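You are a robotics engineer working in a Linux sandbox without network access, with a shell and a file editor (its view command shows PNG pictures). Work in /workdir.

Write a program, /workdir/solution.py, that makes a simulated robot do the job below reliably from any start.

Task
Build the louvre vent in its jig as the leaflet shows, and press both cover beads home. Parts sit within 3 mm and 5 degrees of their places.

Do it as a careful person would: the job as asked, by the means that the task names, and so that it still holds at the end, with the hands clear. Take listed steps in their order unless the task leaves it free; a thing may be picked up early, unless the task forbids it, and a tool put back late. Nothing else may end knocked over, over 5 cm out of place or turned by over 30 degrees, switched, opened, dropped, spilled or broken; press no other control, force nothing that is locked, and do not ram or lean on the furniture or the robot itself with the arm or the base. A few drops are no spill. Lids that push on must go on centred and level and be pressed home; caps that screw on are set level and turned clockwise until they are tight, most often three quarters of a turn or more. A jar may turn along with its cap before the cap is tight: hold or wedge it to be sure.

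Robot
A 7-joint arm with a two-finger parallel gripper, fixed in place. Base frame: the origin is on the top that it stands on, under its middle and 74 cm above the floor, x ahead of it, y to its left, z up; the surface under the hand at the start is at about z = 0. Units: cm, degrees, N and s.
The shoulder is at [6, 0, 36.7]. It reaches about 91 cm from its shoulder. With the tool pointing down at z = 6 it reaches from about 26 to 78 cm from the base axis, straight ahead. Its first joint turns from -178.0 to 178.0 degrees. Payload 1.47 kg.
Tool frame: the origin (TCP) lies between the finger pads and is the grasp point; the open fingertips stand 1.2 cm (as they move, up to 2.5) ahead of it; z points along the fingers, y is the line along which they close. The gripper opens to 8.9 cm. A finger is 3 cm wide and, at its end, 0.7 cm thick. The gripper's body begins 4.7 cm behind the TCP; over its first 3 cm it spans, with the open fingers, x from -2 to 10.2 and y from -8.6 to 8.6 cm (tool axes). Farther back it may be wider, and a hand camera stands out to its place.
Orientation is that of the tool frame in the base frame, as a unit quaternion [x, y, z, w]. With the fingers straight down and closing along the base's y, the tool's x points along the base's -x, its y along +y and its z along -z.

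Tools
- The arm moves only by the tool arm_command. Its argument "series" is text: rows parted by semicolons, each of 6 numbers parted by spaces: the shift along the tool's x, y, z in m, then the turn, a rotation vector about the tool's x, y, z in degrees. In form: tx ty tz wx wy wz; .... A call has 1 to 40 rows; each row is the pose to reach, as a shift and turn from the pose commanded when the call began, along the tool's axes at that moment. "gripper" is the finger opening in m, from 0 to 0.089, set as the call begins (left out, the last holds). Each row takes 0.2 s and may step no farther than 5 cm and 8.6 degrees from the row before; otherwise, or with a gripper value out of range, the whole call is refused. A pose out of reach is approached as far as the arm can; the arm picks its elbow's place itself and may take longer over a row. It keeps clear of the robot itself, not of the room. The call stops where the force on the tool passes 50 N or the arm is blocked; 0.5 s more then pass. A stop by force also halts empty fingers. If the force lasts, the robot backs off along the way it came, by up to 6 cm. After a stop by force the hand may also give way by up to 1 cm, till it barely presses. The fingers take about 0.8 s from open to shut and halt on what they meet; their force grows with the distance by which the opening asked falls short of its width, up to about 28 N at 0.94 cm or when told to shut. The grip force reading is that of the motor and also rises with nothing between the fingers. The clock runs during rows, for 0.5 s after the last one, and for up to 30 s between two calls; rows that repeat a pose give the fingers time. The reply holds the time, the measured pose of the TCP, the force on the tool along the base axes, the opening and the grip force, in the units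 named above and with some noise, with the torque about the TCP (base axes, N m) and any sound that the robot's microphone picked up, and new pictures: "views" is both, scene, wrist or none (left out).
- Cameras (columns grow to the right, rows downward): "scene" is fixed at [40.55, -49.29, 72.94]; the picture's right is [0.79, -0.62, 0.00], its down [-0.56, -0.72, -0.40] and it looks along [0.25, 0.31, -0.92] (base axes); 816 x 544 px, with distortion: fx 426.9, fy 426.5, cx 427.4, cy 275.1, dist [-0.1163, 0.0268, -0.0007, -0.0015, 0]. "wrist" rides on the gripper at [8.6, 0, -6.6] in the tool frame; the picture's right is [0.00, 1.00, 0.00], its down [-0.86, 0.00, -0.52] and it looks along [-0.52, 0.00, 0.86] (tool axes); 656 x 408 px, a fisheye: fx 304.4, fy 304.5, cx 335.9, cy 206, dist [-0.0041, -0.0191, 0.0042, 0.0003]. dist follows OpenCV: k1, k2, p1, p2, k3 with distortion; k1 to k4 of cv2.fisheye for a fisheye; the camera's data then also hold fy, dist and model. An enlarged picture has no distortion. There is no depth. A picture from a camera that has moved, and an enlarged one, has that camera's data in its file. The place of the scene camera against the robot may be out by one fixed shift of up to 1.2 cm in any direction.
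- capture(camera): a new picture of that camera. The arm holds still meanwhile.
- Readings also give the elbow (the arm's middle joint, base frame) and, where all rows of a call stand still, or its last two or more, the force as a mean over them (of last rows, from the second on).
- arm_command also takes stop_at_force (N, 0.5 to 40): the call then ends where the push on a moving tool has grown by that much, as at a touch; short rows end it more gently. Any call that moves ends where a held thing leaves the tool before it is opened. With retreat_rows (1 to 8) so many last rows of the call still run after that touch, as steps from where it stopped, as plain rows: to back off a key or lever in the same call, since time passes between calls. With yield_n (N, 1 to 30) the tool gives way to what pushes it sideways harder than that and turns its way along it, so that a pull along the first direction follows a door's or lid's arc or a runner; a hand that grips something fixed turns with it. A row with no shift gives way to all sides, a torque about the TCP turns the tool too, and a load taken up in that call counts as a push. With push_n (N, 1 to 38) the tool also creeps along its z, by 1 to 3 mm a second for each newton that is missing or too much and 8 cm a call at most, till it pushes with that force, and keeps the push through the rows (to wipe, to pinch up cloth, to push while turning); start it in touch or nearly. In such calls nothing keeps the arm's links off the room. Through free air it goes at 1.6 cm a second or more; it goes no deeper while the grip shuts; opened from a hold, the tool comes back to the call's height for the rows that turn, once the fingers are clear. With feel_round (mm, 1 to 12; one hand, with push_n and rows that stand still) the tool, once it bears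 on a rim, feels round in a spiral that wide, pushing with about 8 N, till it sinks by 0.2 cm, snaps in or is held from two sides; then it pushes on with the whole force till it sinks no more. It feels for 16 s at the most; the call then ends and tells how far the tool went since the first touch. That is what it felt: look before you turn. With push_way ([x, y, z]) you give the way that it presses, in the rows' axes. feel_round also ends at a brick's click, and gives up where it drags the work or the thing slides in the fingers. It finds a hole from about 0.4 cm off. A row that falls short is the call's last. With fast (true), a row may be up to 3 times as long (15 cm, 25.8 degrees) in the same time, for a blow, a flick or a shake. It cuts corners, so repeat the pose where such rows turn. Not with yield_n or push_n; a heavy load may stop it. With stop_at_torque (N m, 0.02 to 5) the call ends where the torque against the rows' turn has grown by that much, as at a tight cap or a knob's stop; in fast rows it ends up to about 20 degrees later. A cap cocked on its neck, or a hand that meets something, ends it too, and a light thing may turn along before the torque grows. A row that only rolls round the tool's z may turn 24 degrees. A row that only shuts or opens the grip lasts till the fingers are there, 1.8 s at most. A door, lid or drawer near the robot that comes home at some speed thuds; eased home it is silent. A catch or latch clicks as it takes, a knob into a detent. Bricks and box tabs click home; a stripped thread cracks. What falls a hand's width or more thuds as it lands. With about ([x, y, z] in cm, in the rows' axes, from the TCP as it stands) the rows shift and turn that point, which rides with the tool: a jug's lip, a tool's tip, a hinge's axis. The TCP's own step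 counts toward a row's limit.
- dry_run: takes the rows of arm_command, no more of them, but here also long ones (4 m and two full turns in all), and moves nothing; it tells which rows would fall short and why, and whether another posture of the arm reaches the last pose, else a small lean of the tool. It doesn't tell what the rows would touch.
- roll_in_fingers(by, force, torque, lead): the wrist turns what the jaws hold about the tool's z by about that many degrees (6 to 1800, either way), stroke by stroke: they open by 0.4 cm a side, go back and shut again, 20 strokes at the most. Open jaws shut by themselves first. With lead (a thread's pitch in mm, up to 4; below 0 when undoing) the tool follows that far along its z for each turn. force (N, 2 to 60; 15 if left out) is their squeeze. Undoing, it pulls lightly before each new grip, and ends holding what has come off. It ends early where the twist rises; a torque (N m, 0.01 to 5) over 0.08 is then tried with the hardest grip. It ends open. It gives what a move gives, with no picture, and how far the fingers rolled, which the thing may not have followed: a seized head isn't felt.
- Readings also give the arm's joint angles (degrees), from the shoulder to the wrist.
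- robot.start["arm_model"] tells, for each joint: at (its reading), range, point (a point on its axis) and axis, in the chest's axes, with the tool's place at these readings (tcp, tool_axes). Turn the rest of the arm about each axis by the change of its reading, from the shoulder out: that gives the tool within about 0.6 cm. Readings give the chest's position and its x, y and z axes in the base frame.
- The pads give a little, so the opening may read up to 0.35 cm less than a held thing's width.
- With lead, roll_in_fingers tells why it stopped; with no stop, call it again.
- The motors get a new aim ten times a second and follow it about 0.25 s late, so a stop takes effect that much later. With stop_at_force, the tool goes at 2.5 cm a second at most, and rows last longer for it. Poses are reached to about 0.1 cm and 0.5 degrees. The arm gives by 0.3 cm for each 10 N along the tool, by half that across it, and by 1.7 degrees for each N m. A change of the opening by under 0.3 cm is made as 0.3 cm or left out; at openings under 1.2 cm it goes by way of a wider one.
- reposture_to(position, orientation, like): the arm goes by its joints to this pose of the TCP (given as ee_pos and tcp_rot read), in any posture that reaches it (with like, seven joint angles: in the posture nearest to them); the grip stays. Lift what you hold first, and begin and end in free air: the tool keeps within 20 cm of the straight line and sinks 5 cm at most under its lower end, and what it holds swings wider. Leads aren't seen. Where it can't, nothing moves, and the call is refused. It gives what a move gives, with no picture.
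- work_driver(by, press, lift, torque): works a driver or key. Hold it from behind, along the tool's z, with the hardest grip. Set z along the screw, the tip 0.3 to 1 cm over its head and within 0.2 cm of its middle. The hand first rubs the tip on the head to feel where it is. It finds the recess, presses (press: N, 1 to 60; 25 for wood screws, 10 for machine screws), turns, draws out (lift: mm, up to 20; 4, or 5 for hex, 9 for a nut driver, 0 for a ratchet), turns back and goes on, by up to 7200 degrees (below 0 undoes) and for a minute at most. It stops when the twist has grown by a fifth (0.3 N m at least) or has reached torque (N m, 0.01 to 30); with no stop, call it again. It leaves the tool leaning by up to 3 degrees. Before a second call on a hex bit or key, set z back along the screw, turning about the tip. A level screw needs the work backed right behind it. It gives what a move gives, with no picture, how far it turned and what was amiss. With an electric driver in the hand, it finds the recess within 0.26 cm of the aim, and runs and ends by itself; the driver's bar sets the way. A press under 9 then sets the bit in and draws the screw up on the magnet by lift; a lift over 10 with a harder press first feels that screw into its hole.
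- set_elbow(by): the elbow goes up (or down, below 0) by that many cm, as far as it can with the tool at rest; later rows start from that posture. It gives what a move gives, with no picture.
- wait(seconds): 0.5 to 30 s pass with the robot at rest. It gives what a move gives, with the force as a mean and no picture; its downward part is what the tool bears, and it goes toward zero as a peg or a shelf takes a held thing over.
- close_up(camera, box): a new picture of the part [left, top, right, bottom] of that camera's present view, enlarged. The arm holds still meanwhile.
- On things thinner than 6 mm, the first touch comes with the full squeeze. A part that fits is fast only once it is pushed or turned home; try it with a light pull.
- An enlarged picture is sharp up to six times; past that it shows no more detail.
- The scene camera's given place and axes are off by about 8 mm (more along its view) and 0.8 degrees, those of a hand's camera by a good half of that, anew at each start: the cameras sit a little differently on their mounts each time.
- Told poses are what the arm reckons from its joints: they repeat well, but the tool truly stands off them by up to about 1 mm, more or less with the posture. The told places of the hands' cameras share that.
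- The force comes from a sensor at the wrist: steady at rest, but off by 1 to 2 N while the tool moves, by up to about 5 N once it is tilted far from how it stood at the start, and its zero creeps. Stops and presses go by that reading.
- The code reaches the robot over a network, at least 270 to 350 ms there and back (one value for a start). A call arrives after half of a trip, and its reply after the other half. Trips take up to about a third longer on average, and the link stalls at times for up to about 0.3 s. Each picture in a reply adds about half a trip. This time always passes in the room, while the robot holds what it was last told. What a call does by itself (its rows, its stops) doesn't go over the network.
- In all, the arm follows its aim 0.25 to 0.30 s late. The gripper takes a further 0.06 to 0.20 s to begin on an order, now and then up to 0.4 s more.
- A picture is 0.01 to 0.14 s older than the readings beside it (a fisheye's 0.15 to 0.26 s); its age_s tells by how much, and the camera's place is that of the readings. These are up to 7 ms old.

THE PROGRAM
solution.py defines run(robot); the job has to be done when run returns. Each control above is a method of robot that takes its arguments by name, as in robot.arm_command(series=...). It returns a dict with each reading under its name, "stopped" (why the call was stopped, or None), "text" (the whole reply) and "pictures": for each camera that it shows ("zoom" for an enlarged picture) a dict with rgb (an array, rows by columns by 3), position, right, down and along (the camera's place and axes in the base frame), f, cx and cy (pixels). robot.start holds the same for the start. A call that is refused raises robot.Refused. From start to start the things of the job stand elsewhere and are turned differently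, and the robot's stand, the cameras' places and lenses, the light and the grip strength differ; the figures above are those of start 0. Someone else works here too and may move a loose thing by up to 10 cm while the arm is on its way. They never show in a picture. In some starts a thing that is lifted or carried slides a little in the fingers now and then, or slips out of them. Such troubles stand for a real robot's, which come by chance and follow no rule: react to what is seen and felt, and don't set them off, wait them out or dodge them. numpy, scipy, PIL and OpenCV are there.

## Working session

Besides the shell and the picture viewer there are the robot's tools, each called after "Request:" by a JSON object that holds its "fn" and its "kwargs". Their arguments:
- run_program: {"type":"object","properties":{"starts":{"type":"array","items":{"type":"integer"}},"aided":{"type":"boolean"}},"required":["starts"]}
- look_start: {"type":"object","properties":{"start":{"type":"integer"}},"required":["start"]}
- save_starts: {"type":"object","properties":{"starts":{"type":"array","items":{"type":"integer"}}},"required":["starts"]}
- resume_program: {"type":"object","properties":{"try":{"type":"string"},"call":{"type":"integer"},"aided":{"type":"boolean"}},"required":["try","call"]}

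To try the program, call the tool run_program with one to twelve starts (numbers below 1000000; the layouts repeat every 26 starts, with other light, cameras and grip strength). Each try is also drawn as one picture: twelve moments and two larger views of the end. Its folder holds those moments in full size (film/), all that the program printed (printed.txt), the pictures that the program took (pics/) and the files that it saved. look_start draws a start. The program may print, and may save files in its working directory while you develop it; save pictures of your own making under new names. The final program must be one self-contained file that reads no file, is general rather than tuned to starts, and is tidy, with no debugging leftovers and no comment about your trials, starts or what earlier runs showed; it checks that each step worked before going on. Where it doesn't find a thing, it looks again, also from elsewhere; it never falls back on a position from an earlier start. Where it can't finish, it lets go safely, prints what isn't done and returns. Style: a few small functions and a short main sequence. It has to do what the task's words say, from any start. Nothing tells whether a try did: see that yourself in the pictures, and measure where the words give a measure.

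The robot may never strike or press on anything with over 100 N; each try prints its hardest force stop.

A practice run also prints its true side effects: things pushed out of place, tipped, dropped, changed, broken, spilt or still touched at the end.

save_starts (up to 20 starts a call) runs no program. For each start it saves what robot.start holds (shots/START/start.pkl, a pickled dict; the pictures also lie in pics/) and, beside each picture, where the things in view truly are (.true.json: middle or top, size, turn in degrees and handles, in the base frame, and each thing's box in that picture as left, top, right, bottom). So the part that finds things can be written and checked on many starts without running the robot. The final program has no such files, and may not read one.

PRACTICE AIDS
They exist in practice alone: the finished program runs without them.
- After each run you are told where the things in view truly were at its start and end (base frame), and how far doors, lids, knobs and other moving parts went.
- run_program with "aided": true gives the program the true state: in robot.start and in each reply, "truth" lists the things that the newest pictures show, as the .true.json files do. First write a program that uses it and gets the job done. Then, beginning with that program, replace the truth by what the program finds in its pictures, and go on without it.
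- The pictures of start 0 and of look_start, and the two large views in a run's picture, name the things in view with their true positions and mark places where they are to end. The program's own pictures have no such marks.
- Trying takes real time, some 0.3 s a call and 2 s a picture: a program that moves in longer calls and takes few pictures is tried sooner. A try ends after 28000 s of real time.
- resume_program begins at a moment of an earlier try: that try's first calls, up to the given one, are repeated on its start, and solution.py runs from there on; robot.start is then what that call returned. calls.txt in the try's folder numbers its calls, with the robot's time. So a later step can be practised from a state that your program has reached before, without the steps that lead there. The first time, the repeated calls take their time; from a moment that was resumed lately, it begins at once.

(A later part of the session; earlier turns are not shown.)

```bash
cd /workdir && ls && wc -l src/*.py && cat /tmp/a.txt | tail -30 && ls -d 022* tries/022* 2>/dev/null
```

```text
build.sh
dev
pics
runs
shots
solution.py
src
start0
  127 src/00_head.py
  130 src/10_shapes.py
  250 src/20_arm.py
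  294 src/30_vision.py
  265 src/40_scene.py
  302 src/50_plan.py
  248 src/60_work.py
   33 src/70_main.py
 1649 total
0 ~1 si:2.2(t30>30)x si:2.2(t30>30) en:0.4 ~1 en:1.0 PARK[ 28. -16.] en:0.4 sl:1.5 ~1 sl:1.5 sl:0.0 ~1 sl:0.0 ~1 sl:0.0 sl:0.0 ~1 be:0.0 ~2[7s] ~1 be:0.0 ~1 50s
3 si:0.4x ~2[4s] ~1[3s] si:0.4 ~2[3s] en:0.4 en:1.9(t30>30) ~1 sl:1.5 ~2 sl:1.5 sl:0.0 ~1 sl:0.0 ~1 sl:0.0 ~1 sl:0.5 be:0.0 ~2[3s] ~1 ~1 be:0.7 ~1 61s
4 si:0.4 si:1.1 ~2[3s] ~1 en:0.4 en:0.0 ~2 sl:1.5 ~2 sl:1.5 sl:0.0 sl:0.0 sl:0.0 sl:0.0 ~1 be:0.7 ~1 PARK[-0. -4.] be:1.7(t15>15) ~1 be:0.0 ~2 43s
9 ~1 si:0.4 si:0.4 ~2 en:0.6 ~2 en:1.9(t30>30) sl:1.5 ~1 sl:1.5 sl:0.0 sl:0.0 sl:0.0 sl:0.0 ~1 ~1 be:0.0 ~1 ~2 be:0.0 ~1 33s
14 ~1 si:3.7(t30>30)x si:1.1 ~3 ~1 en:0.4 en:0.4 ~1 sl:1.5 ~1 sl:1.5 sl:0.0 sl:0.0 sl:0.0 sl:0.0 ~1 ~1 be:0.0 ~2 ~1 be:0.0 ~1 35s
21 ~2 si:0.4 si:0.4 en:0.0 en:0.0 sl:1.9(t15>42) ~1 sl:1.5 sl:0.5 sl:1.6(t13>40) ~1 sl:2.1(t13>40) sl:4.0(t20>42) ~2 be:0.0 ~1 be:0.0 ~2 35s
23 si:0.0 si:0.0 en:1.9(t30>30)x ~1 ~2[3s] ~1 en:0.0 ~3[2s] sl:1.9(t15>42) ~2 ~1 sl:2.0(t0>40) ~1 sl:1.4 ~1 sl:1.9(t15>42) ~1 ~2 sl:1.9(t15>42) ~1 ~3 sl:1.9(t15>42) ~1 ~3 ~1 be:2.0(t16>8) ~1 PARK[-2. -4.] be:0.7 be:3.0(t24>13) PARK[-2. -4.] be:0.7 ~1 58s
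25 si:2.9(t30>30) si:0.4x ~1 en:3.0(t24>12) PARK[  6. -23.] en:0.4 en:0.4 sl:1.5 sl:1.5 sl:0.0 sl:0.0 sl:0.0 sl:0.9 be:0.0 ~2 be:0.0 ~2 45s
   MOCK: row unreachable [22.88 -6.48  9.33]
10 ~1 si:1.1x ~1 si:2.9(t30>30) ~2[3s] ~2 en:0.4 en:2.6(t30>30) sl:1.5 ~2 sl:1.5 ~1 sl:0.0 sl:0.0 sl:0.5 ~1 sl:0.5 ~1 ~2 ~2 be:0.0 ~2[2s] ~2 be:1.0 ~2[3s] 52s
   MOCK: row unreachable [22.84 -5.44 12.83]
   MOCK: row unreachable [22.88 -6.48  9.33]
15 si:2.2(t30>30)x ~2 si:0.8 ~3[3s] en:0.4 ~1 en:0.4 ~3 sl:1.5 ~1 sl:1.5 sl:0.0 ~1 sl:0.0 ~1 sl:0.5 sl:0.5 ~1 be:0.0 ~1[2s] be:1.0 ~2 45s
```

```bash
cd /workdir && cat src/00_head.py src/10_shapes.py src/20_arm.py
```

```text
"""Builds the louvre vent in its jig: two sides, two ends, six slats, two cover beads.

Lengths are in cm, angles in degrees, poses are 4x4 matrices. The jig's frame has x to the
right (toward the slat rack), y away from the robot and z up. A part's frame lies in the
middle of its top face, with x along it and y across it.
"""
from contextlib import suppress
from functools import cache
from itertools import compress, islice, product

import cv2
import numpy as np
from scipy.optimize import least_squares
from scipy.spatial.transform import Rotation

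inv = np.linalg.inv
norm = np.linalg.norm


class Trouble(Exception):
    """A step did not work out."""


class NoWay(Trouble):
    """The arm cannot reach a part in the way that is needed."""


# ---------------------------------------------------------------- frames

def shift(x=0.0, y=0.0, z=0.0):
    pose = np.eye(4)
    pose[:3, 3] = x, y, z
    return pose


def turn(x=0.0, y=0.0, z=0.0):
    """The rotation by the vector (x, y, z)."""
    pose = np.eye(4)
    pose[:3, :3] = Rotation.from_rotvec([x, y, z], degrees=True).as_matrix()
    return pose


def offset(six):
    return shift(*six[:3]) @ turn(*six[3:])


def difference(a, b):
    """The shift and rotation vector that lead from pose a to pose b, in a's axes."""
    d = inv(a) @ b
    return np.r_[d[:3, 3], Rotation.from_matrix(d[:3, :3]).as_rotvec(degrees=True)]


def path(poses, spacing=2.0):
    """The poses with others filled in on the straight ways between them."""
    filled = [poses[0]]
    for a, b in zip(poses, poses[1:]):
        d = difference(a, b)
        n = int(max(1, np.ceil(norm(d[:3]) / spacing), np.ceil(norm(d[3:]) / 8)))
        filled += [a @ offset(d * k / n) for k in range(1, n + 1)]
    return filled


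def apply(pose, points):
    return np.asarray(points) @ pose[:3, :3].T + pose[:3, 3]


def heading(pose):
    return np.degrees(np.arctan2(pose[1, 0], pose[0, 0]))


# ---------------------------------------------------------------- boxes

def box(x0, x1, y0, y1, z0, z1):
    """A box as the pose of its middle and its half sizes."""
    low, high = np.array([x0, y0, z0]), np.array([x1, y1, z1])
    return shift(*(low + high) / 2), abs(high - low) / 2


def moved(pose, boxes, grow=0.0):
    return [(pose @ middle, half + grow) for middle, half in boxes]


def skin(boxes, spacing):
    """Points all over the faces of boxes."""
    points = []
    for middle, half in boxes:
        axes = [np.linspace(-1, 1, 1 + int(np.ceil(2 * h / spacing))) for h in half]
        grid = np.stack(np.meshgrid(*axes), -1).reshape(-1, 3)
        points.append(apply(middle, grid[abs(grid).max(1) == 1] * half))
    return np.vstack(points)


def distances(points, boxes, most=3.0):
    """Each point's distance to the nearest box, up to a most; below 0 inside one."""
    flat = points.reshape(-1, 3)
    low, high, least = flat.min(0), flat.max(0), np.full(len(flat), most)
    for middle, half in boxes:
        span = abs(middle[:3, :3]) @ half
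        if np.maximum(low - middle[:3, 3] - span, middle[:3, 3] - span - high).max() < most:
            out = abs(middle[:3, :3].T @ (flat - middle[:3, 3]).T) - half[:, None]
            least = np.minimum(least, norm(np.maximum(out, 0), axis=0) + np.minimum(out.max(0), 0))
    return least.reshape(points.shape[:-1])


def clearance(points, boxes):
    return distances(points, boxes, 1.0).min()


def passage(eye, rays, middles, half):
    """Where rays (columns) from the eye enter and leave a box, or each of many, in multiples of their length."""
    axes = np.swapaxes(middles[..., :3, :3], -1, -2)
    pace = 1 / (axes @ rays + 1e-9)
    nearest, spread = axes @ (middles[..., :3, 3:] - eye[:, None]) * pace, half[:, None] * abs(pace)
    return (nearest - spread).max(-2), (nearest + spread).min(-2)


def free_run(eye, rays, boxes):
    """How far each of the rays goes till it meets one of the boxes."""
    run = np.full(rays.shape[1], 1e3)
    for middle, half in boxes:
        enter, leave = passage(eye, rays, middle, half)
        run = np.where((0 < enter) & (enter < leave), np.minimum(run, enter), run)
    return run


def hidden(eye, points, boxes):
    return free_run(eye, (points - eye).T, boxes) < 1


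# ---------------------------------------------------------------- the kit's shapes

UP = np.array([0.0, 0.0, 1.0])
LEAN = 40
SEATS = 3.1 * np.arange(2.5, -3, -1)
SOCKET, PEG, FLOOR = 11.2, 4.65, 0.75


def unit(vectors):
    return vectors / norm(vectors, axis=-1, keepdims=True)


def level(corners, z):
    return np.array([[x, y, z] for x, y in corners])


def rectangle(x, y, z):
    return level([(x, y), (-x, y), (-x, -y), (x, -y)], z)


def circle(x, y, z, radius):
    angles = np.radians(np.arange(0, 360, 22.5))
    return level(zip(x + radius * np.cos(angles), y + radius * np.sin(angles)), z)


def mark(corners, face=UP):
    """A line on a face, as edges: their two ends and the normals of the two faces there."""
    return [(a, b, face, face) for a, b in zip(corners, corners[1:])]


def loft(*rings):
    """The edges of a body, from its counter-clockwise sections, top first."""
    walls = [unit(np.cross(low - high, np.roll(high, -1, 0) - high))
             for high, low in zip(rings, rings[1:])]
    faces, edges = [0 * rings[0] + UP, *walls, 0 * rings[0] - UP], []
    for ring, above, below in zip(rings, faces, faces[1:]):
        edges += zip(ring, np.roll(ring, -1, 0), above, below)
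    for high, low, wall in zip(rings, rings[1:], walls):
        edges += zip(high, low, np.roll(wall, 1, 0), wall)
    return edges


def prism(corners, top, bottom):
    return loft(level(corners, top), level(corners, bottom))


def bevelled(x, y, height, bevel):
    return loft(rectangle(x - bevel, y - bevel, 0), rectangle(x, y, -bevel),
                rectangle(x, y, bevel - height), rectangle(x - bevel, y - bevel, -height))


def rim(x, y, z, radius):
    ring = circle(x, y, z, radius)
    return mark([*ring, ring[0]])


class Shape:
    """A thing's edges, sampled for fitting to pictures, and boxes that it fills."""

    def __init__(self, name, tint, size, edges, boxes, spacing=0.06, gaps=()):
        self.name, self.tint, self.size, self.boxes = name, tint, np.array(size), boxes
        samples = []
        for a, b, *faces in edges:
            count = max(2, int(norm(np.subtract(b, a)) / spacing))
            step = np.subtract(b, a) / count
            samples += [[a + k * step, step, *faces] for k in range(1, count)]
        self.corners = np.array(list(product((-0.5, 0.5), (-0.5, 0.5), (-1, 0)))) * self.size
        self.samples = np.array([sample for sample in samples if not gaps or clearance(sample[0], gaps) > 0])


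def side_shape(hand):
    """A side whose slats lean toward +x and whose grooves open toward hand * y."""
    socket = np.array([(0.495, 1.1), (0.675, 0.35), (-0.675, 0.35), (-0.495, 1.1)])
    edges = prism([(12.7, 1.1), *socket + (SOCKET, 0), *socket - (SOCKET, 0), (-12.7, 1.1),
                   (-12.7, -1.1), (12.7, -1.1)], 0, -4)
    edges += rim(PEG, 0, 0, 0.322) + rim(-PEG, 0, 0, 0.322)
    slope = np.tan(np.radians(LEAN))
    for x in SEATS:
        edges += mark(level([(x + 0.99, 1.1), (x + 0.99, 0.45), (x + 1.9, 0.45)], 0))
        for wall in (x + 1.11, x + 1.96):
            edges += mark([(wall - z * slope, 1.1, -z) for z in (0.4, 3)], (0, 1, 0))
    mouths = [box(x + 0.95, x + 2.1, 1, 1.2, -0.1, 0.1) for x in SEATS]
    cores = [(-12.7, 12.7, -1.1, 0.35), (-10.5, 10.5, 0.35, 1.1), (11.9, 12.7, 0.35, 1.1),
             (-12.7, -11.9, 0.35, 1.1)]
    shape = Shape("side", "wood", (25.4, 2.2, 4), edges,
                  [box(a, b, hand * c, hand * d, -4, 0) for a, b, c, d in cores], gaps=mouths)
    shape.samples[..., 1] *= hand
    return shape


def end_shape():
    half = np.array([(5.98, -0.9), (5.98, -0.45), (6.7, -0.64), (6.7, 0.64), (5.98, 0.45), (5.98, 0.9)])
    return Shape("end", "wood", (13.4, 1.8, 4), prism([*half, *-half], 0, -4),
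                 [box(-5.98, 5.98, -0.9, 0.9, -4, 0), box(-6.7, 6.7, -0.5, 0.5, -4, 0)])


def jig_shape():
    wall = np.array([(8, -10.4), (15, -10.4), (15, 10.4), (8, 10.4), (8, 8.23), (12.76, 8.23),
                     (12.76, -8.23), (8, -8.23)])
    edges = prism(wall, 1.62, FLOOR) + prism(-wall, 1.62, FLOOR)
    edges += loft(rectangle(15, 10.4, FLOOR), rectangle(15, 10.4, 0.05))
    edges += loft(rectangle(10.08, 5.92, 1.15), rectangle(10.08, 5.92, FLOOR))
    boxes, seams = [box(-15, 15, -10.4, 10.4, 0, FLOOR), box(-10.08, 10.08, -5.92, 5.92, 0, 1.15)], []
    for x, y in product((-1, 1), (-1, 1)):
        edges += rim(13.91 * x, 9.31 * y, 1.7, 0.335)
        boxes += [box(12.76 * x, 15 * x, 0, 10.4 * y, 0, 1.62), box(8 * x, 15 * x, 8.23 * y, 10.4 * y, 0, 1.62)]
        seams += [box(14.9 * x, 16 * x, 0, 11 * y, 0.6, 0.9), box(8 * x, 16 * x, 10.3 * y, 11 * y, 0.6, 0.9)]
    return Shape("jig", "grey", (30, 20.8, 0), edges, boxes, 0.12, seams)


SIDES = {hand: side_shape(hand) for hand in (-1, 1)}
PLAIN_SIDE = Shape("side", "wood", (25.4, 2.2, 4), loft(rectangle(12.7, 1.1, 0), rectangle(12.7, 1.1, -4)),
                   [box(-12.7, 12.7, -1.1, 1.1, -4, 0)])
END, JIG = end_shape(), jig_shape()
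BEAD = Shape("bead", "bead", (25.4, 2.2, 1), bevelled(12.7, 1.1, 1, 0.1),
             [box(-12.6, 12.6, -1.03, 1.03, -0.95, -0.05)])
PEG_TIPS = np.array([(-PEG, 0, -1.7), (PEG, 0, -1.7)])
SLAT = Shape("slat", "slat", (13.2, 0.6, 4), bevelled(6.6, 0.3, 4, 0.13),
             [box(-6.5, 6.5, -0.22, 0.22, -3.92, -0.08)])
LEAFLET = Shape("leaflet", "other", (42, 19.3, 26.5), loft(rectangle(21, 0.15, 26.5), rectangle(21, 9.65, 0)),
                [(shift(y=9.65 * s) @ turn(x=20 * s) @ shift(y=-1.5 * s, z=14.1), np.array([21, 1.5, 14]))
                 for s in (-1, 1)], 0.5)

# What is screwed to the bench beside the jig, and the wall behind it, in the jig's frame.
SLOTS = [shift(21.8 + 3.5 * k, 5, 0.5) @ turn(z=90) for k in range(6)]
RACK = [box(max(19.2, 18.7 + 3.5 * k), min(41.9, 21.4 + 3.5 * k), -3.2, 13.2, 0, 1.7) for k in range(7)]
RESTS = [box(-40.6, -32.4, y - 0.8, y + 0.8, 0, 1.1) for y in (-3.5, 13.5)]
WALL = box(-150, 150, 33.5, 60, 0, 150)


# ---------------------------------------------------------------- the robot's shape

DOWN = turn(x=180)
SHOULDER = np.array([6.0, 0.0])
GIVE = 0.03  # cm for each newton along the tool
POLE = box(-12.5, -6.5, 14.5, 20.5, 10, 100)
STAND = [box(-13.6, 13.6, -12.8, 21.8, 7, 10), box(-8, 8, -8, 8, 0, 7),
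         box(-1, 12.5, -6.5, 6.5, 10, 28), box(-2, 14, -8, 8, 28, 44), POLE,
         *[(turn(z=angle), np.array([12, 4, 2])) for angle in range(0, 180, 36)]]
BENCH = box(-150, 150, -150, 150, -20, 0)
BODY = [box(-2.2, 2.2, -5.3, 5.3, -9, -4.7), box(-3.8, 3.8, -5.3, 5.3, -16, -9),
        box(-4.5, 4.5, -4.5, 4.5, -29, -16), box(-6.5, -2, -2, 2, -12, -6),
        box(7, 11, -2.3, 2.3, -10, -5.6), box(3, 8, -0.7, 0.7, -13.5, -9)]


def fingertip(opening):
    """How far the fingertips stand ahead of the TCP."""
    return np.sqrt(36 - ((opening - 1.5) / 2) ** 2) - 3.53


def finger_boxes(opening):
    tip, pad = fingertip(opening), opening / 2
    steps = [(1.5, 0, 0.7, 1.8, 0), (1.5, 0, 1.3, 3.7, 1.8), (1.6, 0, 2.3, 5.2, 3.7),
             (1.6, 0, 3.4, 6.2, 5.2), (1.2, 0, 4.9, 8.5, 6.2)]
    return [box(-x, x, s * (pad + a), s * min(pad + b, 8.6), tip - back, tip - front)
            for x, a, b, back, front in steps for s in (-1, 1)]


def hand_boxes(opening):
    return finger_boxes(opening) + BODY


@cache
def hand_skin(opening):
    return np.vstack([skin(finger_boxes(opening), 0.8), skin(BODY, 1.6)])


# ---------------------------------------------------------------- kinematics

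class Kinematics:
    """The arm's joints, for many postures at once."""

    def __init__(self, start):
        model, chest = start["arm_model"], np.array(start["chest position"])
        self.zero, self.range = np.array(model["at"]), np.array(model["range"])
        self.points, axes = np.array(model["point"]) + chest, np.array(model["axis"])
        self.axes = axes / norm(axes, axis=1, keepdims=True)
        self.tool = shift(*(model["tcp"] + chest))
        self.tool[:3, :3] = Rotation.from_matrix(np.transpose(model["tool_axes"])).as_matrix()

    def forward(self, postures):
        """The tool's poses, and a point on and the direction of each joint's axis."""
        poses = np.tile(np.eye(4), (len(postures), 1, 1))
        points, axes = [], []
        for point, axis, angles in zip(self.points, self.axes, (postures - self.zero).T):
            points.append(poses[:, :3, :3] @ point + poses[:, :3, 3])
            axes.append(poses[:, :3, :3] @ axis)
            joint = np.tile(np.eye(4), (len(postures), 1, 1))
            joint[:, :3, :3] = Rotation.from_rotvec(np.outer(np.radians(angles), axis)).as_matrix()
            joint[:, :3, 3] = point - joint[:, :3, :3] @ point
            poses = poses @ joint
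        return poses @ self.tool, np.stack(points, 1), np.stack(axes, 1)

    def solve(self, goals, postures, rounds=40):
        """Postures near the given ones that reach the goals, and how awkward each is."""
        low, high = self.range[:, 0] + 4, self.range[:, 1] - 4
        postures = np.clip(postures, low, high)
        for _ in range(rounds):
            poses, points, axes = self.forward(postures)
            twist = Rotation.from_matrix(goals[:, :3, :3] @ poses[:, :3, :3].transpose(0, 2, 1))
            error = np.hstack([goals[:, :3, 3] - poses[:, :3, 3], 20 * twist.as_rotvec()])
            rates = np.concatenate([np.cross(axes, poses[:, None, :3, 3] - points), 20 * axes], 2)
            ease = np.clip(np.minimum(postures - low, high - postures) / 15, 0.05, 1)
            ease[:, 2] *= 0.3
            eased = rates * ease[..., None]
            step = eased @ np.linalg.solve(rates.transpose(0, 2, 1) @ eased + 0.5 * np.eye(6),
                                           error[..., None])
            step = np.degrees(step[..., 0])
            step *= np.minimum(1, 15 / (abs(step).max(1, keepdims=True) + 1e-9))
            postures = np.clip(postures + step, low, high)
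        return postures, np.where(abs(error).max(1) < 0.05, self.awkwardness(postures), np.inf)

    def awkwardness(self, postures):
        """Grows near a joint's limit, a stretched or a folded elbow, or a straight wrist."""
        room = np.minimum(postures - self.range[:, 0], self.range[:, 1] - postures)
        return (np.clip(1 - room / 14, 0, 1).sum(1) * 3 + abs(postures[:, 2]) / 60
                + abs(postures[:, 4]) / 120 + np.clip((55 - postures[:, 3]) / 10, 0, 4)
                + np.clip((postures[:, 3] - 152) / 4, 0, 4) + np.clip(1 - abs(postures[:, 5]) / 14, 0, 1))

    def postures(self, goals):
        """For each goal a few elbow-up postures with their awkwardness, the handiest first."""
        goals, seeds = np.array(goals), []
        for goal in goals:
            wrist = goal[:2, 3] - 24 * goal[:2, 2] - SHOULDER
            bearing = np.degrees(np.arctan2(wrist[1], wrist[0]))
            for twist in (0, -100, 100):
                roll = (bearing - heading(goal) - twist + 180) % 360 - 180
                seeds.append([bearing, 10, 0, 130, twist, 40, roll])
        postures, cost = self.solve(np.repeat(goals, 3, 0), np.array(seeds))
        order = cost.reshape(-1, 3).argsort(1) + 3 * np.arange(len(goals))[:, None]
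        return postures[order], cost[order]

    def follow(self, posture, goals):
        """The postures along a way of the tool, or None where the arm cannot follow it."""
        postures = [posture]
        for goal in goals:
            found, cost = self.solve(goal[None], postures[-1][None], 15)
            if not np.isfinite(cost[0]):
                return None
            postures.append(found[0])
        return np.array(postures)


# ---------------------------------------------------------------- moving the arm

LEVERS = np.radians([55, 55, 40, 45, 25, 30, 14])  # about how far the hand goes for a degree of each joint
SCATTER = np.array([20, 20, 0, 20, 15, 25, 50])  # how far off the direct way a detour is sought
FOLDED = np.array([180, 180, 180, 150, 180, 110, 180])  # up to here the arm stays clear of itself


def between(a, b, spacing):
    """Postures on the straight way from one to another."""
    return np.linspace(a, b, 2 + int(norm((b - a) * LEVERS) / spacing))


class Arm:
    """The robot's controls, in terms of poses in the base frame."""

    def __init__(self, robot):
        self.robot, self.kinematics = robot, Kinematics(robot.start)
        self.load, self.snaps, self.random = [], 0, np.random.default_rng(0)
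        self.note(robot.start)
        self.aim = self.tcp

    def note(self, reply):
        self.tcp = shift(*reply["ee_pos"])
        self.tcp[:3, :3] = Rotation.from_quat(reply["tcp_rot"]).as_matrix()
        self.joints, self.opening = np.array(reply["joint angles"]), reply["gripper_width"]
        self.stopped = reply["stopped"] or reply.get("out of reach, approached as far as the arm can")
        self.snaps += "snap" in reply["text"].partition("heard:")[2]

    def rows(self, poses, **options):
        """Passes through the poses, one in each row; tells whether it got to the last."""
        for first in range(0, len(poses), 40):
            some = poses[first:first + 40]
            rows = [difference(self.aim, pose) / [100, 100, 100, 1, 1, 1] for pose in some]
            series = "; ".join(" ".join(f"{v:.6f}" for v in row) for row in rows)
            self.note(self.robot.arm_command(series=series, **options))
            if self.stopped:
                self.aim = min(path([self.aim] + some, 0.04), key=lambda pose: norm(pose - self.tcp))
                return False
            self.aim = some[-1]
        return True

    def line(self, goals, spacing=2.0, **options):
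        """Goes straight from goal to goal."""
        return self.rows(path([self.aim, *goals], spacing)[1:] + [goals[-1]], **options)

    def move(self, *goals):
        if not self.line(goals):
            raise Trouble(f"the hand was stopped ({self.stopped})")

    def touch(self, goals, force=6, spacing=0.3):
        """Feels its way through the goals; tells how far short of the last the tool has stayed."""
        self.line(goals, spacing, stop_at_force=force)
        return norm(difference(self.tcp, goals[-1])[:3])

    def press(self, force, slide=np.eye(4)):
        """Presses down, and meanwhile slides as told in the base frame."""
        way = [self.aim] * 5 + path([self.aim, slide @ self.aim], 0.6)
        self.rows(way, push_n=force, push_way=(-UP @ self.aim[:3, :3]).tolist())
        self.aim = shift(z=-GIVE * force) @ self.tcp

    def grip(self, opening):
        self.rows([self.aim] * 3, gripper=min(opening, 8.9) / 100)

    def rest(self):
        self.note(self.robot.wait(seconds=0.5))

    def limb_room(self, postures, boxes):
        """How much room the forearm and the elbow have in each of the postures."""
        joints = self.kinematics.forward(postures)[1]
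        forearm = joints[:, 5] + np.linspace(0, 0.8, 5)[:, None, None] * (joints[:, 3] - joints[:, 5])
        return np.minimum(distances(forearm, boxes, 9).min(0) - 5.5, distances(joints[:, 2], [POLE], 12) - 9)

    def room(self, postures, boxes):
        """How much room the arm, the hand and its load have in each of the postures."""
        hand = skin(hand_boxes(self.opening) + self.load, 2.5)
        points = np.array([apply(pose, hand) for pose in self.kinematics.forward(postures)[0]])
        return np.minimum(distances(points, boxes).min(1), self.limb_room(postures, boxes))

    def ranked(self, goals, penalties):
        """The reachable goals' numbers, each with a posture, the handiest first."""
        postures, costs = self.kinematics.postures(goals)
        costs += abs(postures - self.joints).max(2) / 200 + np.array(penalties)[:, None]
        for k, seed in zip(*np.unravel_index(np.argsort(costs, None), costs.shape)):
            if np.isfinite(costs[k, seed]):
                yield k, postures[k, seed]

    def swings_freely(self, a, b, boxes):
        """Whether the arm keeps its distance between two postures; near a tight one it may keep less."""
        room = self.room(between(a, b, 2), boxes)
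        growth = 0.2 * np.arange(len(room)) - 0.5
        needed = np.minimum(room[0] + growth, room[-1] + growth[::-1])
        return (room >= np.clip(needed, min(0.5, room[0], room[-1]), 2)).all()

    def route(self, posture, boxes):
        """A chain of free swings to a posture. Where one is not enough, trees of them grow from both ends."""
        if self.swings_freely(self.joints, posture, boxes):
            return [self.joints, posture]
        trees, (low, high) = ([[self.joints]], [[posture]]), self.kinematics.range.T
        for scale in np.linspace(0.3, 2, 1000):
            stop = self.joints + self.random.uniform() * (posture - self.joints)
            stop = np.clip(stop + scale * self.random.normal(0, SCATTER), low + 10, np.minimum(high - 10, FOLDED))
            if self.room(stop[None], boxes) > 2.5:
                chains = [min(tree, key=lambda chain: norm((chain[-1] - stop) * LEVERS)) for tree in trees]
                linked = [self.swings_freely(chain[-1], stop, boxes) for chain in chains]
                if all(linked):
                    return self.shortened(chains[0] + [stop] + chains[1][::-1], boxes)
                for tree, chain in compress(zip(trees, chains), linked):
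                    tree.append(chain + [stop])
        raise Trouble("there is no free way for the hand")

    def shortened(self, chain, boxes):
        if len(chain) < 3:
            return chain
        skip = next((k for k in range(len(chain) - 1, 1, -1) if self.swings_freely(chain[0], chain[k], boxes)), 1)
        return chain[:1] + self.shortened(chain[skip:], boxes)

    def travel(self, goal, posture, boxes):
        """Swings the tool through free air to a goal, in the given posture."""
        route = self.route(posture, boxes)
        stops = [stop for a, b in zip(route, route[1:]) for stop in between(a, b, 55)[1:]]
        for pose, stop in zip([*self.kinematics.forward(np.array(stops))[0][:-1], goal], stops):
            self.swing(pose, stop)
        self.rest()

    def swing(self, goal, posture):
        """Goes to a goal by the joints or, if the robot refuses that, along the same way by rows."""
        quaternion = Rotation.from_matrix(goal[:3, :3]).as_quat()
        try:
            self.note(self.robot.reposture_to(position=goal[:3, 3].tolist(), like=posture.tolist(),
                                              orientation=quaternion.tolist()))
        except self.robot.Refused:
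            return self.move(*self.kinematics.forward(between(self.joints, posture, 3))[0][1:-1], goal)
        self.aim = self.tcp if self.stopped else goal
        if self.stopped:
            raise Trouble(f"the arm was stopped on its way ({self.stopped})")
```

```bash
cd /workdir && cat src/30_vision.py
```

```text
# ---------------------------------------------------------------- pictures

TINTS = {"bench": (0, 0.005), "grey": (0.4, 0.028), "slat": (0.77, -0.019), "wood": (1.1, 0.013),
         "bead": (0.75, 0.12), "other": (0.3, -0.14)}


def camera_pose(picture):
    pose = shift(*picture["position"])
    axes = np.transpose([picture["right"], picture["down"], picture["along"]])
    pose[:3, :3] = Rotation.from_matrix(axes).as_matrix()
    return pose


def sample(image, pixels):
    """The image's values at an array of pixel positions."""
    flat = pixels.reshape(len(pixels), -1, 2).astype(np.float32)
    values = cv2.remap(image, flat, None, cv2.INTER_LINEAR, borderMode=cv2.BORDER_CONSTANT)
    return values.reshape(*pixels.shape[:-1], -1)


class View:
    """A picture without distortion. The camera's true place is its told one times `error`."""

    def __init__(self, picture, error, blockers):
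        self.told, self.error, self.blockers = camera_pose(picture), error, blockers
        self.f, self.centre = picture["f"], np.array([picture["cx"], picture["cy"]])
        self.image = np.log(cv2.GaussianBlur(picture["rgb"].astype(np.float32), (0, 0), 0.9) + 12)
        self.size = np.array(self.image.shape[1::-1])

    def pose(self):
        return self.told @ self.error

    def project(self, points, nudge=np.eye(4)):
        seen = apply(inv(self.pose() @ nudge), points)
        return self.f * seen[..., :2] / np.maximum(seen[..., 2:], 0.1) + self.centre

    def tint(self):
        """Each pixel's warmth and redness, which hardly change with the light: shade is only a little warmer."""
        red, green, blue = cv2.split(np.log(np.exp(self.image) - 8))
        return np.dstack([red - blue + 0.09 * green, red - green - 0.43 * (red - blue)])

    def kinds(self, bench):
        """For each pixel how much it looks like each tint."""
        tint = self.tint() - np.float32(bench)
        tint[..., 0] = np.clip(tint[..., 0], 0, 1.1)
        odds = [np.exp(-0.5 * (((tint - np.float32(mean)) / np.float32([0.1, 0.019])) ** 2).sum(2))
                for mean in TINTS.values()]
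        return dict(zip(TINTS, np.array(odds) / (sum(odds) + 1e-15)))

    def free(self):
        """A mask that is 0 where the robot or the leaflet is in the way."""
        mask = np.ones(self.image.shape[:2], np.uint8)
        for block in moved(np.eye(4), self.blockers, 0.7):
            self.paint(mask, skin([block], 3), 0)
        return mask[..., None]

    def paint(self, canvas, points, value):
        """Fills the outline of the points on a canvas that spans the picture."""
        points = points[apply(inv(self.pose()), points)[:, 2] > 3]
        if len(points):
            pixels = 8 * self.project(points) * len(canvas) / self.size[1]
            cv2.fillConvexPoly(canvas, cv2.convexHull(pixels.astype(np.int32)), value, shift=3)
        return canvas

    def directions(self, blur):
        """The edges' directions, with their angles doubled so that their sign drops out."""
        x, y = (cv2.Sobel(self.image, cv2.CV_32F, k, 1 - k, scale=1 / 8) for k in (1, 0))
        field = np.dstack([(x * x - y * y).sum(2), 2 * (x * y).sum(2)])
        field /= (x * x + y * y).sum(2, keepdims=True) + 0.05 ** 2
        return cv2.GaussianBlur(field, (0, 0), blur)

    def edges(self, shape, pose, boxes):
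        """The shape's edge points in sight, their normals in the picture, and how surely each shows."""
        points, along, *faces = shape.samples.transpose(1, 0, 2)
        eye = self.pose()[:3, 3]
        ray = unit(apply(inv(pose), eye) - points)
        one, two = ((face * ray).sum(1) for face in faces)
        fold = (faces[0] * faces[1]).sum(1)
        end_grain = np.minimum(abs(faces[0][:, 0]), abs(faces[1][:, 0])) > 0.6
        smooth = (np.minimum(one, two) > 0) & ((fold > 0.9) | end_grain) & (fold < 0.999)
        pixels = self.project(apply(pose, points))
        run = self.project(apply(pose, points + along)) - pixels
        seen = (np.maximum(one, two) > 0.05) & ~smooth & (abs(pixels - self.size / 2) < self.size / 2 - 6).all(1)
        seen &= np.diff(np.cumsum(seen * norm(run, axis=1)) // 3, prepend=0) > 0
        seen[seen] = ~hidden(eye, apply(pose, points[seen] + 0.03 * (faces[0] + faces[1])[seen]),
                             self.blockers + boxes + moved(pose, shape.boxes))
        inner = (np.minimum(one, two) > 0) & (fold < 0.999)
        normals = unit(run[:, ::-1] * [1, -1] + 1e-12)
        outward = self.project(apply(pose, points + 0.05 * (faces[0] + faces[1]))) - pixels
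        normals[(normals * outward).sum(1) < 0] *= -1
        return points[seen], normals[seen], np.where(inner[seen], 0.15, 1)

    def nearest_edges(self, pixels, normals, reach, patch=None):
        """How far along each normal the likeliest edge lies, and how clear it is (0 to 1).

        With a `patch`, a picture of where some tint is, only the way out of that counts as an edge.
        """
        steps = np.arange(-np.ceil(2 * reach) - 2, np.ceil(2 * reach) + 3)
        lines = pixels[:, None] + steps[:, None] * normals[:, None]
        aside = 1.5 * normals[:, None, ::-1] * [1, -1]
        image = self.image if patch is None else patch
        profile = sum(sample(image, np.clip(lines + k * aside, 0, self.size - 1)) for k in (-1, 0, 1))
        slope = np.gradient(profile, axis=1) / 3
        slope = norm(slope if patch is None else np.minimum(slope, 0), axis=2)
        left, middle, right = slope[:, :-2], slope[:, 1:-1], slope[:, 2:]
        clear = np.where((middle > left) & (middle >= right), middle ** 2 / (middle ** 2 + 0.04 ** 2), 0)
        best = np.arange(len(pixels)), (clear * np.exp(-0.5 * (steps[1:-1] / reach) ** 2)).argmax(1)
        bend = np.minimum(left[best] + right[best] - 2 * middle[best], -1e-6)
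        return steps[1:-1][best[1]] + np.clip((left[best] - right[best]) / bend / 2, -1, 1), clear[best]


# ---------------------------------------------------------------- finding things roughly

CELL = 0.5
ROLLS = (0, 0, 45, 90, 90, -45)


def bench_tint(views):
    """The tint of the bench, which is the bluest of the large things in sight."""
    tints = np.vstack([view.tint()[:400:4, ::4].reshape(-1, 2) for view in views])
    return np.median(tints[abs(tints[:, 0] - np.percentile(tints[:, 0], 15)) < 0.13], 0)


class Chart:
    """The tints of a square of the bench as the views show them from above."""

    def __init__(self, views, bench, middle, reach):
        steps = np.arange(-reach, reach, CELL)
        self.places = np.dstack(np.meshgrid(middle[0] + steps, middle[1] + steps))
        self.views = views
        self.kinds = [np.dstack([*view.kinds(bench).values()]) * view.free() for view in views]
        self.blue = self.layer(0)["bench"]
        patches = cv2.findContours(np.uint8(self.blue > 0.7), cv2.RETR_EXTERNAL, cv2.CHAIN_APPROX_SIMPLE)[0]
        self.top = cv2.fillConvexPoly(0 * self.blue, cv2.convexHull(max(patches, key=cv2.contourArea)), 1)

    def layer(self, height):
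        points = np.dstack([self.places, np.full(self.places.shape[:2], height)])
        total = sum(sample(kinds, view.project(points)) for view, kinds in zip(self.views, self.kinds))
        return dict(zip(TINTS, cv2.split(total / (total.sum(2, keepdims=True) + 0.2))))

    def at(self, layer, points):
        return sample(layer, (points[:, :2] - self.places[0, 0]) / CELL)[:, 0]

    def best(self, tint, length, width, height, taken=()):
        """The best match for a rectangle of that tint on the blue bench: its score and pose."""
        layer = self.layer(height)
        inside = layer[tint] - layer["bench"]
        for pose, size in taken:
            local = (self.places - pose[:2, 3]) @ unit(pose[:2, :2].T).T
            inside[(abs(local) < np.array(size[:2]) / 2 + 0.6).all(2)] = -0.3
        around = np.minimum(layer["bench"] * 2, 1) - layer["other"]
        count = int(np.hypot(length + 6, width + 6) / CELL / 2)
        grid = CELL * np.dstack(np.meshgrid(*[np.arange(-count, count + 1)] * 2))
        matches = []
        for angle in range(0, 180, 3):
            local = abs(grid @ turn(z=angle)[:2, :2]) - (length / 2, width / 2)
            core, near = (np.clip(0.5 + (out - local) / CELL, 0, 1).prod(2) for out in (0, 2))
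            score = (cv2.filter2D(inside, -1, core / core.sum(), borderType=cv2.BORDER_CONSTANT) + 0.5 *
                     cv2.filter2D(around, -1, (near - core) / (near - core).sum(), borderType=cv2.BORDER_CONSTANT))
            cell = np.unravel_index(score.argmax(), score.shape)
            matches.append((score[cell], shift(*self.places[cell], height) @ turn(z=angle)))
        return max(matches, key=lambda match: match[0])


class Backdrop:
    """A coarse grid of a view's rays: how far each goes among the known things, and its `worth`,
    which tells how much its pixel speaks for (1) or against (-1) a part of some tint before these."""

    def __init__(self, view, bench, tint, fixtures, parts, count=64):
        grid = np.indices((count, count)).reshape(2, -1)[::-1].T
        pixels = (grid + 0.5) * view.size / count - 0.5
        rays = view.pose()[:3, :3] @ unit(np.c_[pixels - view.centre, np.full(len(grid), view.f)]).T
        self.eye, self.rays = np.float32(view.pose()[:3, 3]), np.float32(rays)
        self.depth = np.float32(free_run(self.eye, rays, fixtures + moved(np.eye(4), view.blockers, 0.5)))
        self.cell = np.float32(self.eye[2] * view.size[0] / count / view.f)
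        kinds = {name: cv2.resize(kind, (count, count), interpolation=cv2.INTER_AREA).ravel()
                 for name, kind in view.kinds(bench).items()}
        warm = kinds["slat"] + kinds["wood"] + kinds["bead"]
        expected = 1 - warm
        for part in parts:
            before = free_run(self.eye, rays, moved(part.pose, part.shape.boxes, 0.2)) < self.depth
            expected[before] = (warm + kinds[part.shape.tint])[before] / 2
            self.depth = np.minimum(self.depth, np.float32(free_run(self.eye, rays, part.boxes())))
        self.worth, self.ends = (warm + kinds[tint]) / 2 - expected, self.eye + (self.rays * self.depth).T

    def covered(self, shape, middles):
        """For each pose of the shape's middle, the worth of what it covers, in square centimetres."""
        enter, leave = passage(self.eye, self.rays, np.float32(middles), np.float32(shape.size / 2 - 0.03))
        cover = np.clip(0.5 + (np.minimum(leave, self.depth) - enter) / (2 * self.cell), 0, 1)
        return cover @ self.worth * self.cell ** 2


def scattered(poses, spread, random):
    """The poses, each shifted and turned at random."""
    steps = spread * random.normal(size=(len(poses), 6))
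    nudges = np.tile(np.eye(4), (len(poses), 1, 1))
    nudges[:, :3, :3], nudges[:, :3, 3] = Rotation.from_rotvec(steps[:, 3:], degrees=True).as_matrix(), steps[:, :3]
    return poses @ nudges


def covering(backdrops, shape, middles):
    return np.mean([backdrop.covered(shape, middles) for backdrop in backdrops], 0)


def match_outline(backdrops, shape, random, brood=288):
    """The poses in which the shape's outline suits the backdrops best, bred from random ones."""
    spots = np.vstack([backdrop.ends[backdrop.worth > 0.3] for backdrop in backdrops])
    if len(spots) < 20:
        return []
    middles = np.array([shift(*spot + UP * random.uniform(0.3, 2.5)) @ turn(z=random.uniform(0, 180))
                        @ turn(x=random.choice(ROLLS)) for spot in random.choice(spots, 2 * brood)])
    scores, spread = covering(backdrops, shape, middles), np.array([shape.size[0] / 6, 1, 1, 20, 6, 8])
    for scale, kept in zip(np.geomspace(1, 0.07, 20), np.repeat([48, 24, 12, 6, 3], 4)):
        changed = random.random((brood, 6)) < 0.5
        changed[::brood // kept] = False
        middles = scattered(np.repeat(middles[np.argsort(-scores)[:kept]], brood // kept, 0),
                            scale * spread * changed, random)
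        scores = covering(backdrops, shape, middles)
        best = scores.reshape(kept, -1).argmax(1) + np.arange(0, brood, brood // kept)
        middles, scores = middles[best], scores[best]
    return [middles[k] @ shift(z=shape.size[2] / 2) for k in np.argsort(-scores) if scores[k] > 4]


# ---------------------------------------------------------------- fitting edges

def rates(view, pose, points, with_camera=False):
    """How the points move in the picture with the six (or twelve) unknowns of a fit."""
    here = view.project(apply(pose, points))
    nudges = [offset(0.01 * axis) for axis in np.eye(6)]
    there = [view.project(apply(pose @ nudge, points)) for nudge in nudges]
    there += [view.project(apply(pose, points), nudge) for nudge in nudges if with_camera]
    return here, (np.array(there) - here) / 0.01


def search(views, shape, pose, spread, boxes):
    """The pose on a grid around the given one whose edges match the pictures best."""
    chosen = np.argsort(np.array(spread) * [1, 1, 1, 0.02, *[shape.size[0] / 150] * 2])[-3:]
    grid = np.zeros((15 ** 3, 6))
    grid[:, chosen] = list(product(np.linspace(-2, 2, 15), repeat=3))
    score, edges = -0.004 * (grid ** 2).sum(1), [view.edges(shape, pose, boxes) for view in views]
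    for view, (points, normals, _) in zip(views, edges):
        if len(points) > 20:
            every = 1 + len(points) // 400
            here, change = rates(view, pose, points[::every])
            x, y = normals[::every].T
            step = norm(change, axis=2).mean(1) * spread * 4 / 14
            field = view.directions(max(1.0, 0.5 * step.max()))
            found = sample(field, here + np.tensordot(grid * spread, change, 1))
            match = (found * np.c_[x * x - y * y, 2 * x * y]).sum(2).mean(1)
            score += match / max(match.max(), 0.02) * len(points) / sum(len(seen[0]) for seen in edges)
    return pose @ offset(grid[score.argmax()] * spread)


def adjust(views, shape, guess, pose, spread, boxes, reaches, patches=None):
    """Draws the shape's edges from a pose onto those that lie within the reaches (pixels) of them."""
    firmness = 1 / np.array(spread) ** 2
    for reach in reaches:
        slack = np.r_[difference(guess, pose), difference(np.eye(4), views[0].error)][:len(firmness)]
        matrix, pull, found, sought = np.diag(firmness), -firmness * slack, 0, 10
        for view, patch in zip(views, patches or [None] * len(views)):
            points, normals, sure = view.edges(shape, pose, list(boxes))
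            if len(points):
                here, change = rates(view, pose, points, len(firmness) > 6)
                gap, clear = view.nearest_edges(here, normals, reach, patch)
                across, weight = (change * normals).sum(2), 0.2 * clear / (1 + (2 * gap / reach) ** 2) ** 2
                if patches:
                    weight *= (sure == 1) * (3 / reach) ** 2
                matrix += (across * weight) @ across.T
                pull += (across * weight) @ gap
                found, sought = found + sure @ ((clear > 0.15) & (abs(gap) < 1.5)), sought + sure.sum()
        step = np.linalg.solve(matrix, pull)
        pose = pose @ offset(step[:6])
        if len(step) > 6:
            views[0].error[:] = views[0].error @ offset(step[6:])
    return pose, found / sought


def fit(views, shape, guess, spread, boxes=(), camera_spread=()):
    """Fits a shape's edges to the views. Gives its pose and the share of the edges found.

    `spread` tells how far the guess may be off. With `camera_spread`, the camera's error,
    which the views share, is corrected as well.
    """
    pose = search(views, shape, guess, spread, list(boxes))
    return adjust(views, shape, guess, pose, [*spread, *camera_spread], boxes, (5, 4, 3, 2, 2, 1.5, 1.5))


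def refit(views, shape, guess, spread, bench, boxes=()):
    """Like `fit`, for a part that may have slid farther: its tint leads the way to its outline."""
    patches = [cv2.GaussianBlur(view.kinds(bench)[shape.tint], (0, 0), 1.5) for view in views]
    pose = adjust(views, shape, guess, guess, spread, boxes, (40, 30, 20, 14, 10, 7, 5), patches)[0]
    return adjust(views, shape, guess, pose, spread, boxes, (4, 3, 2, 2, 1.5, 1.5))
```

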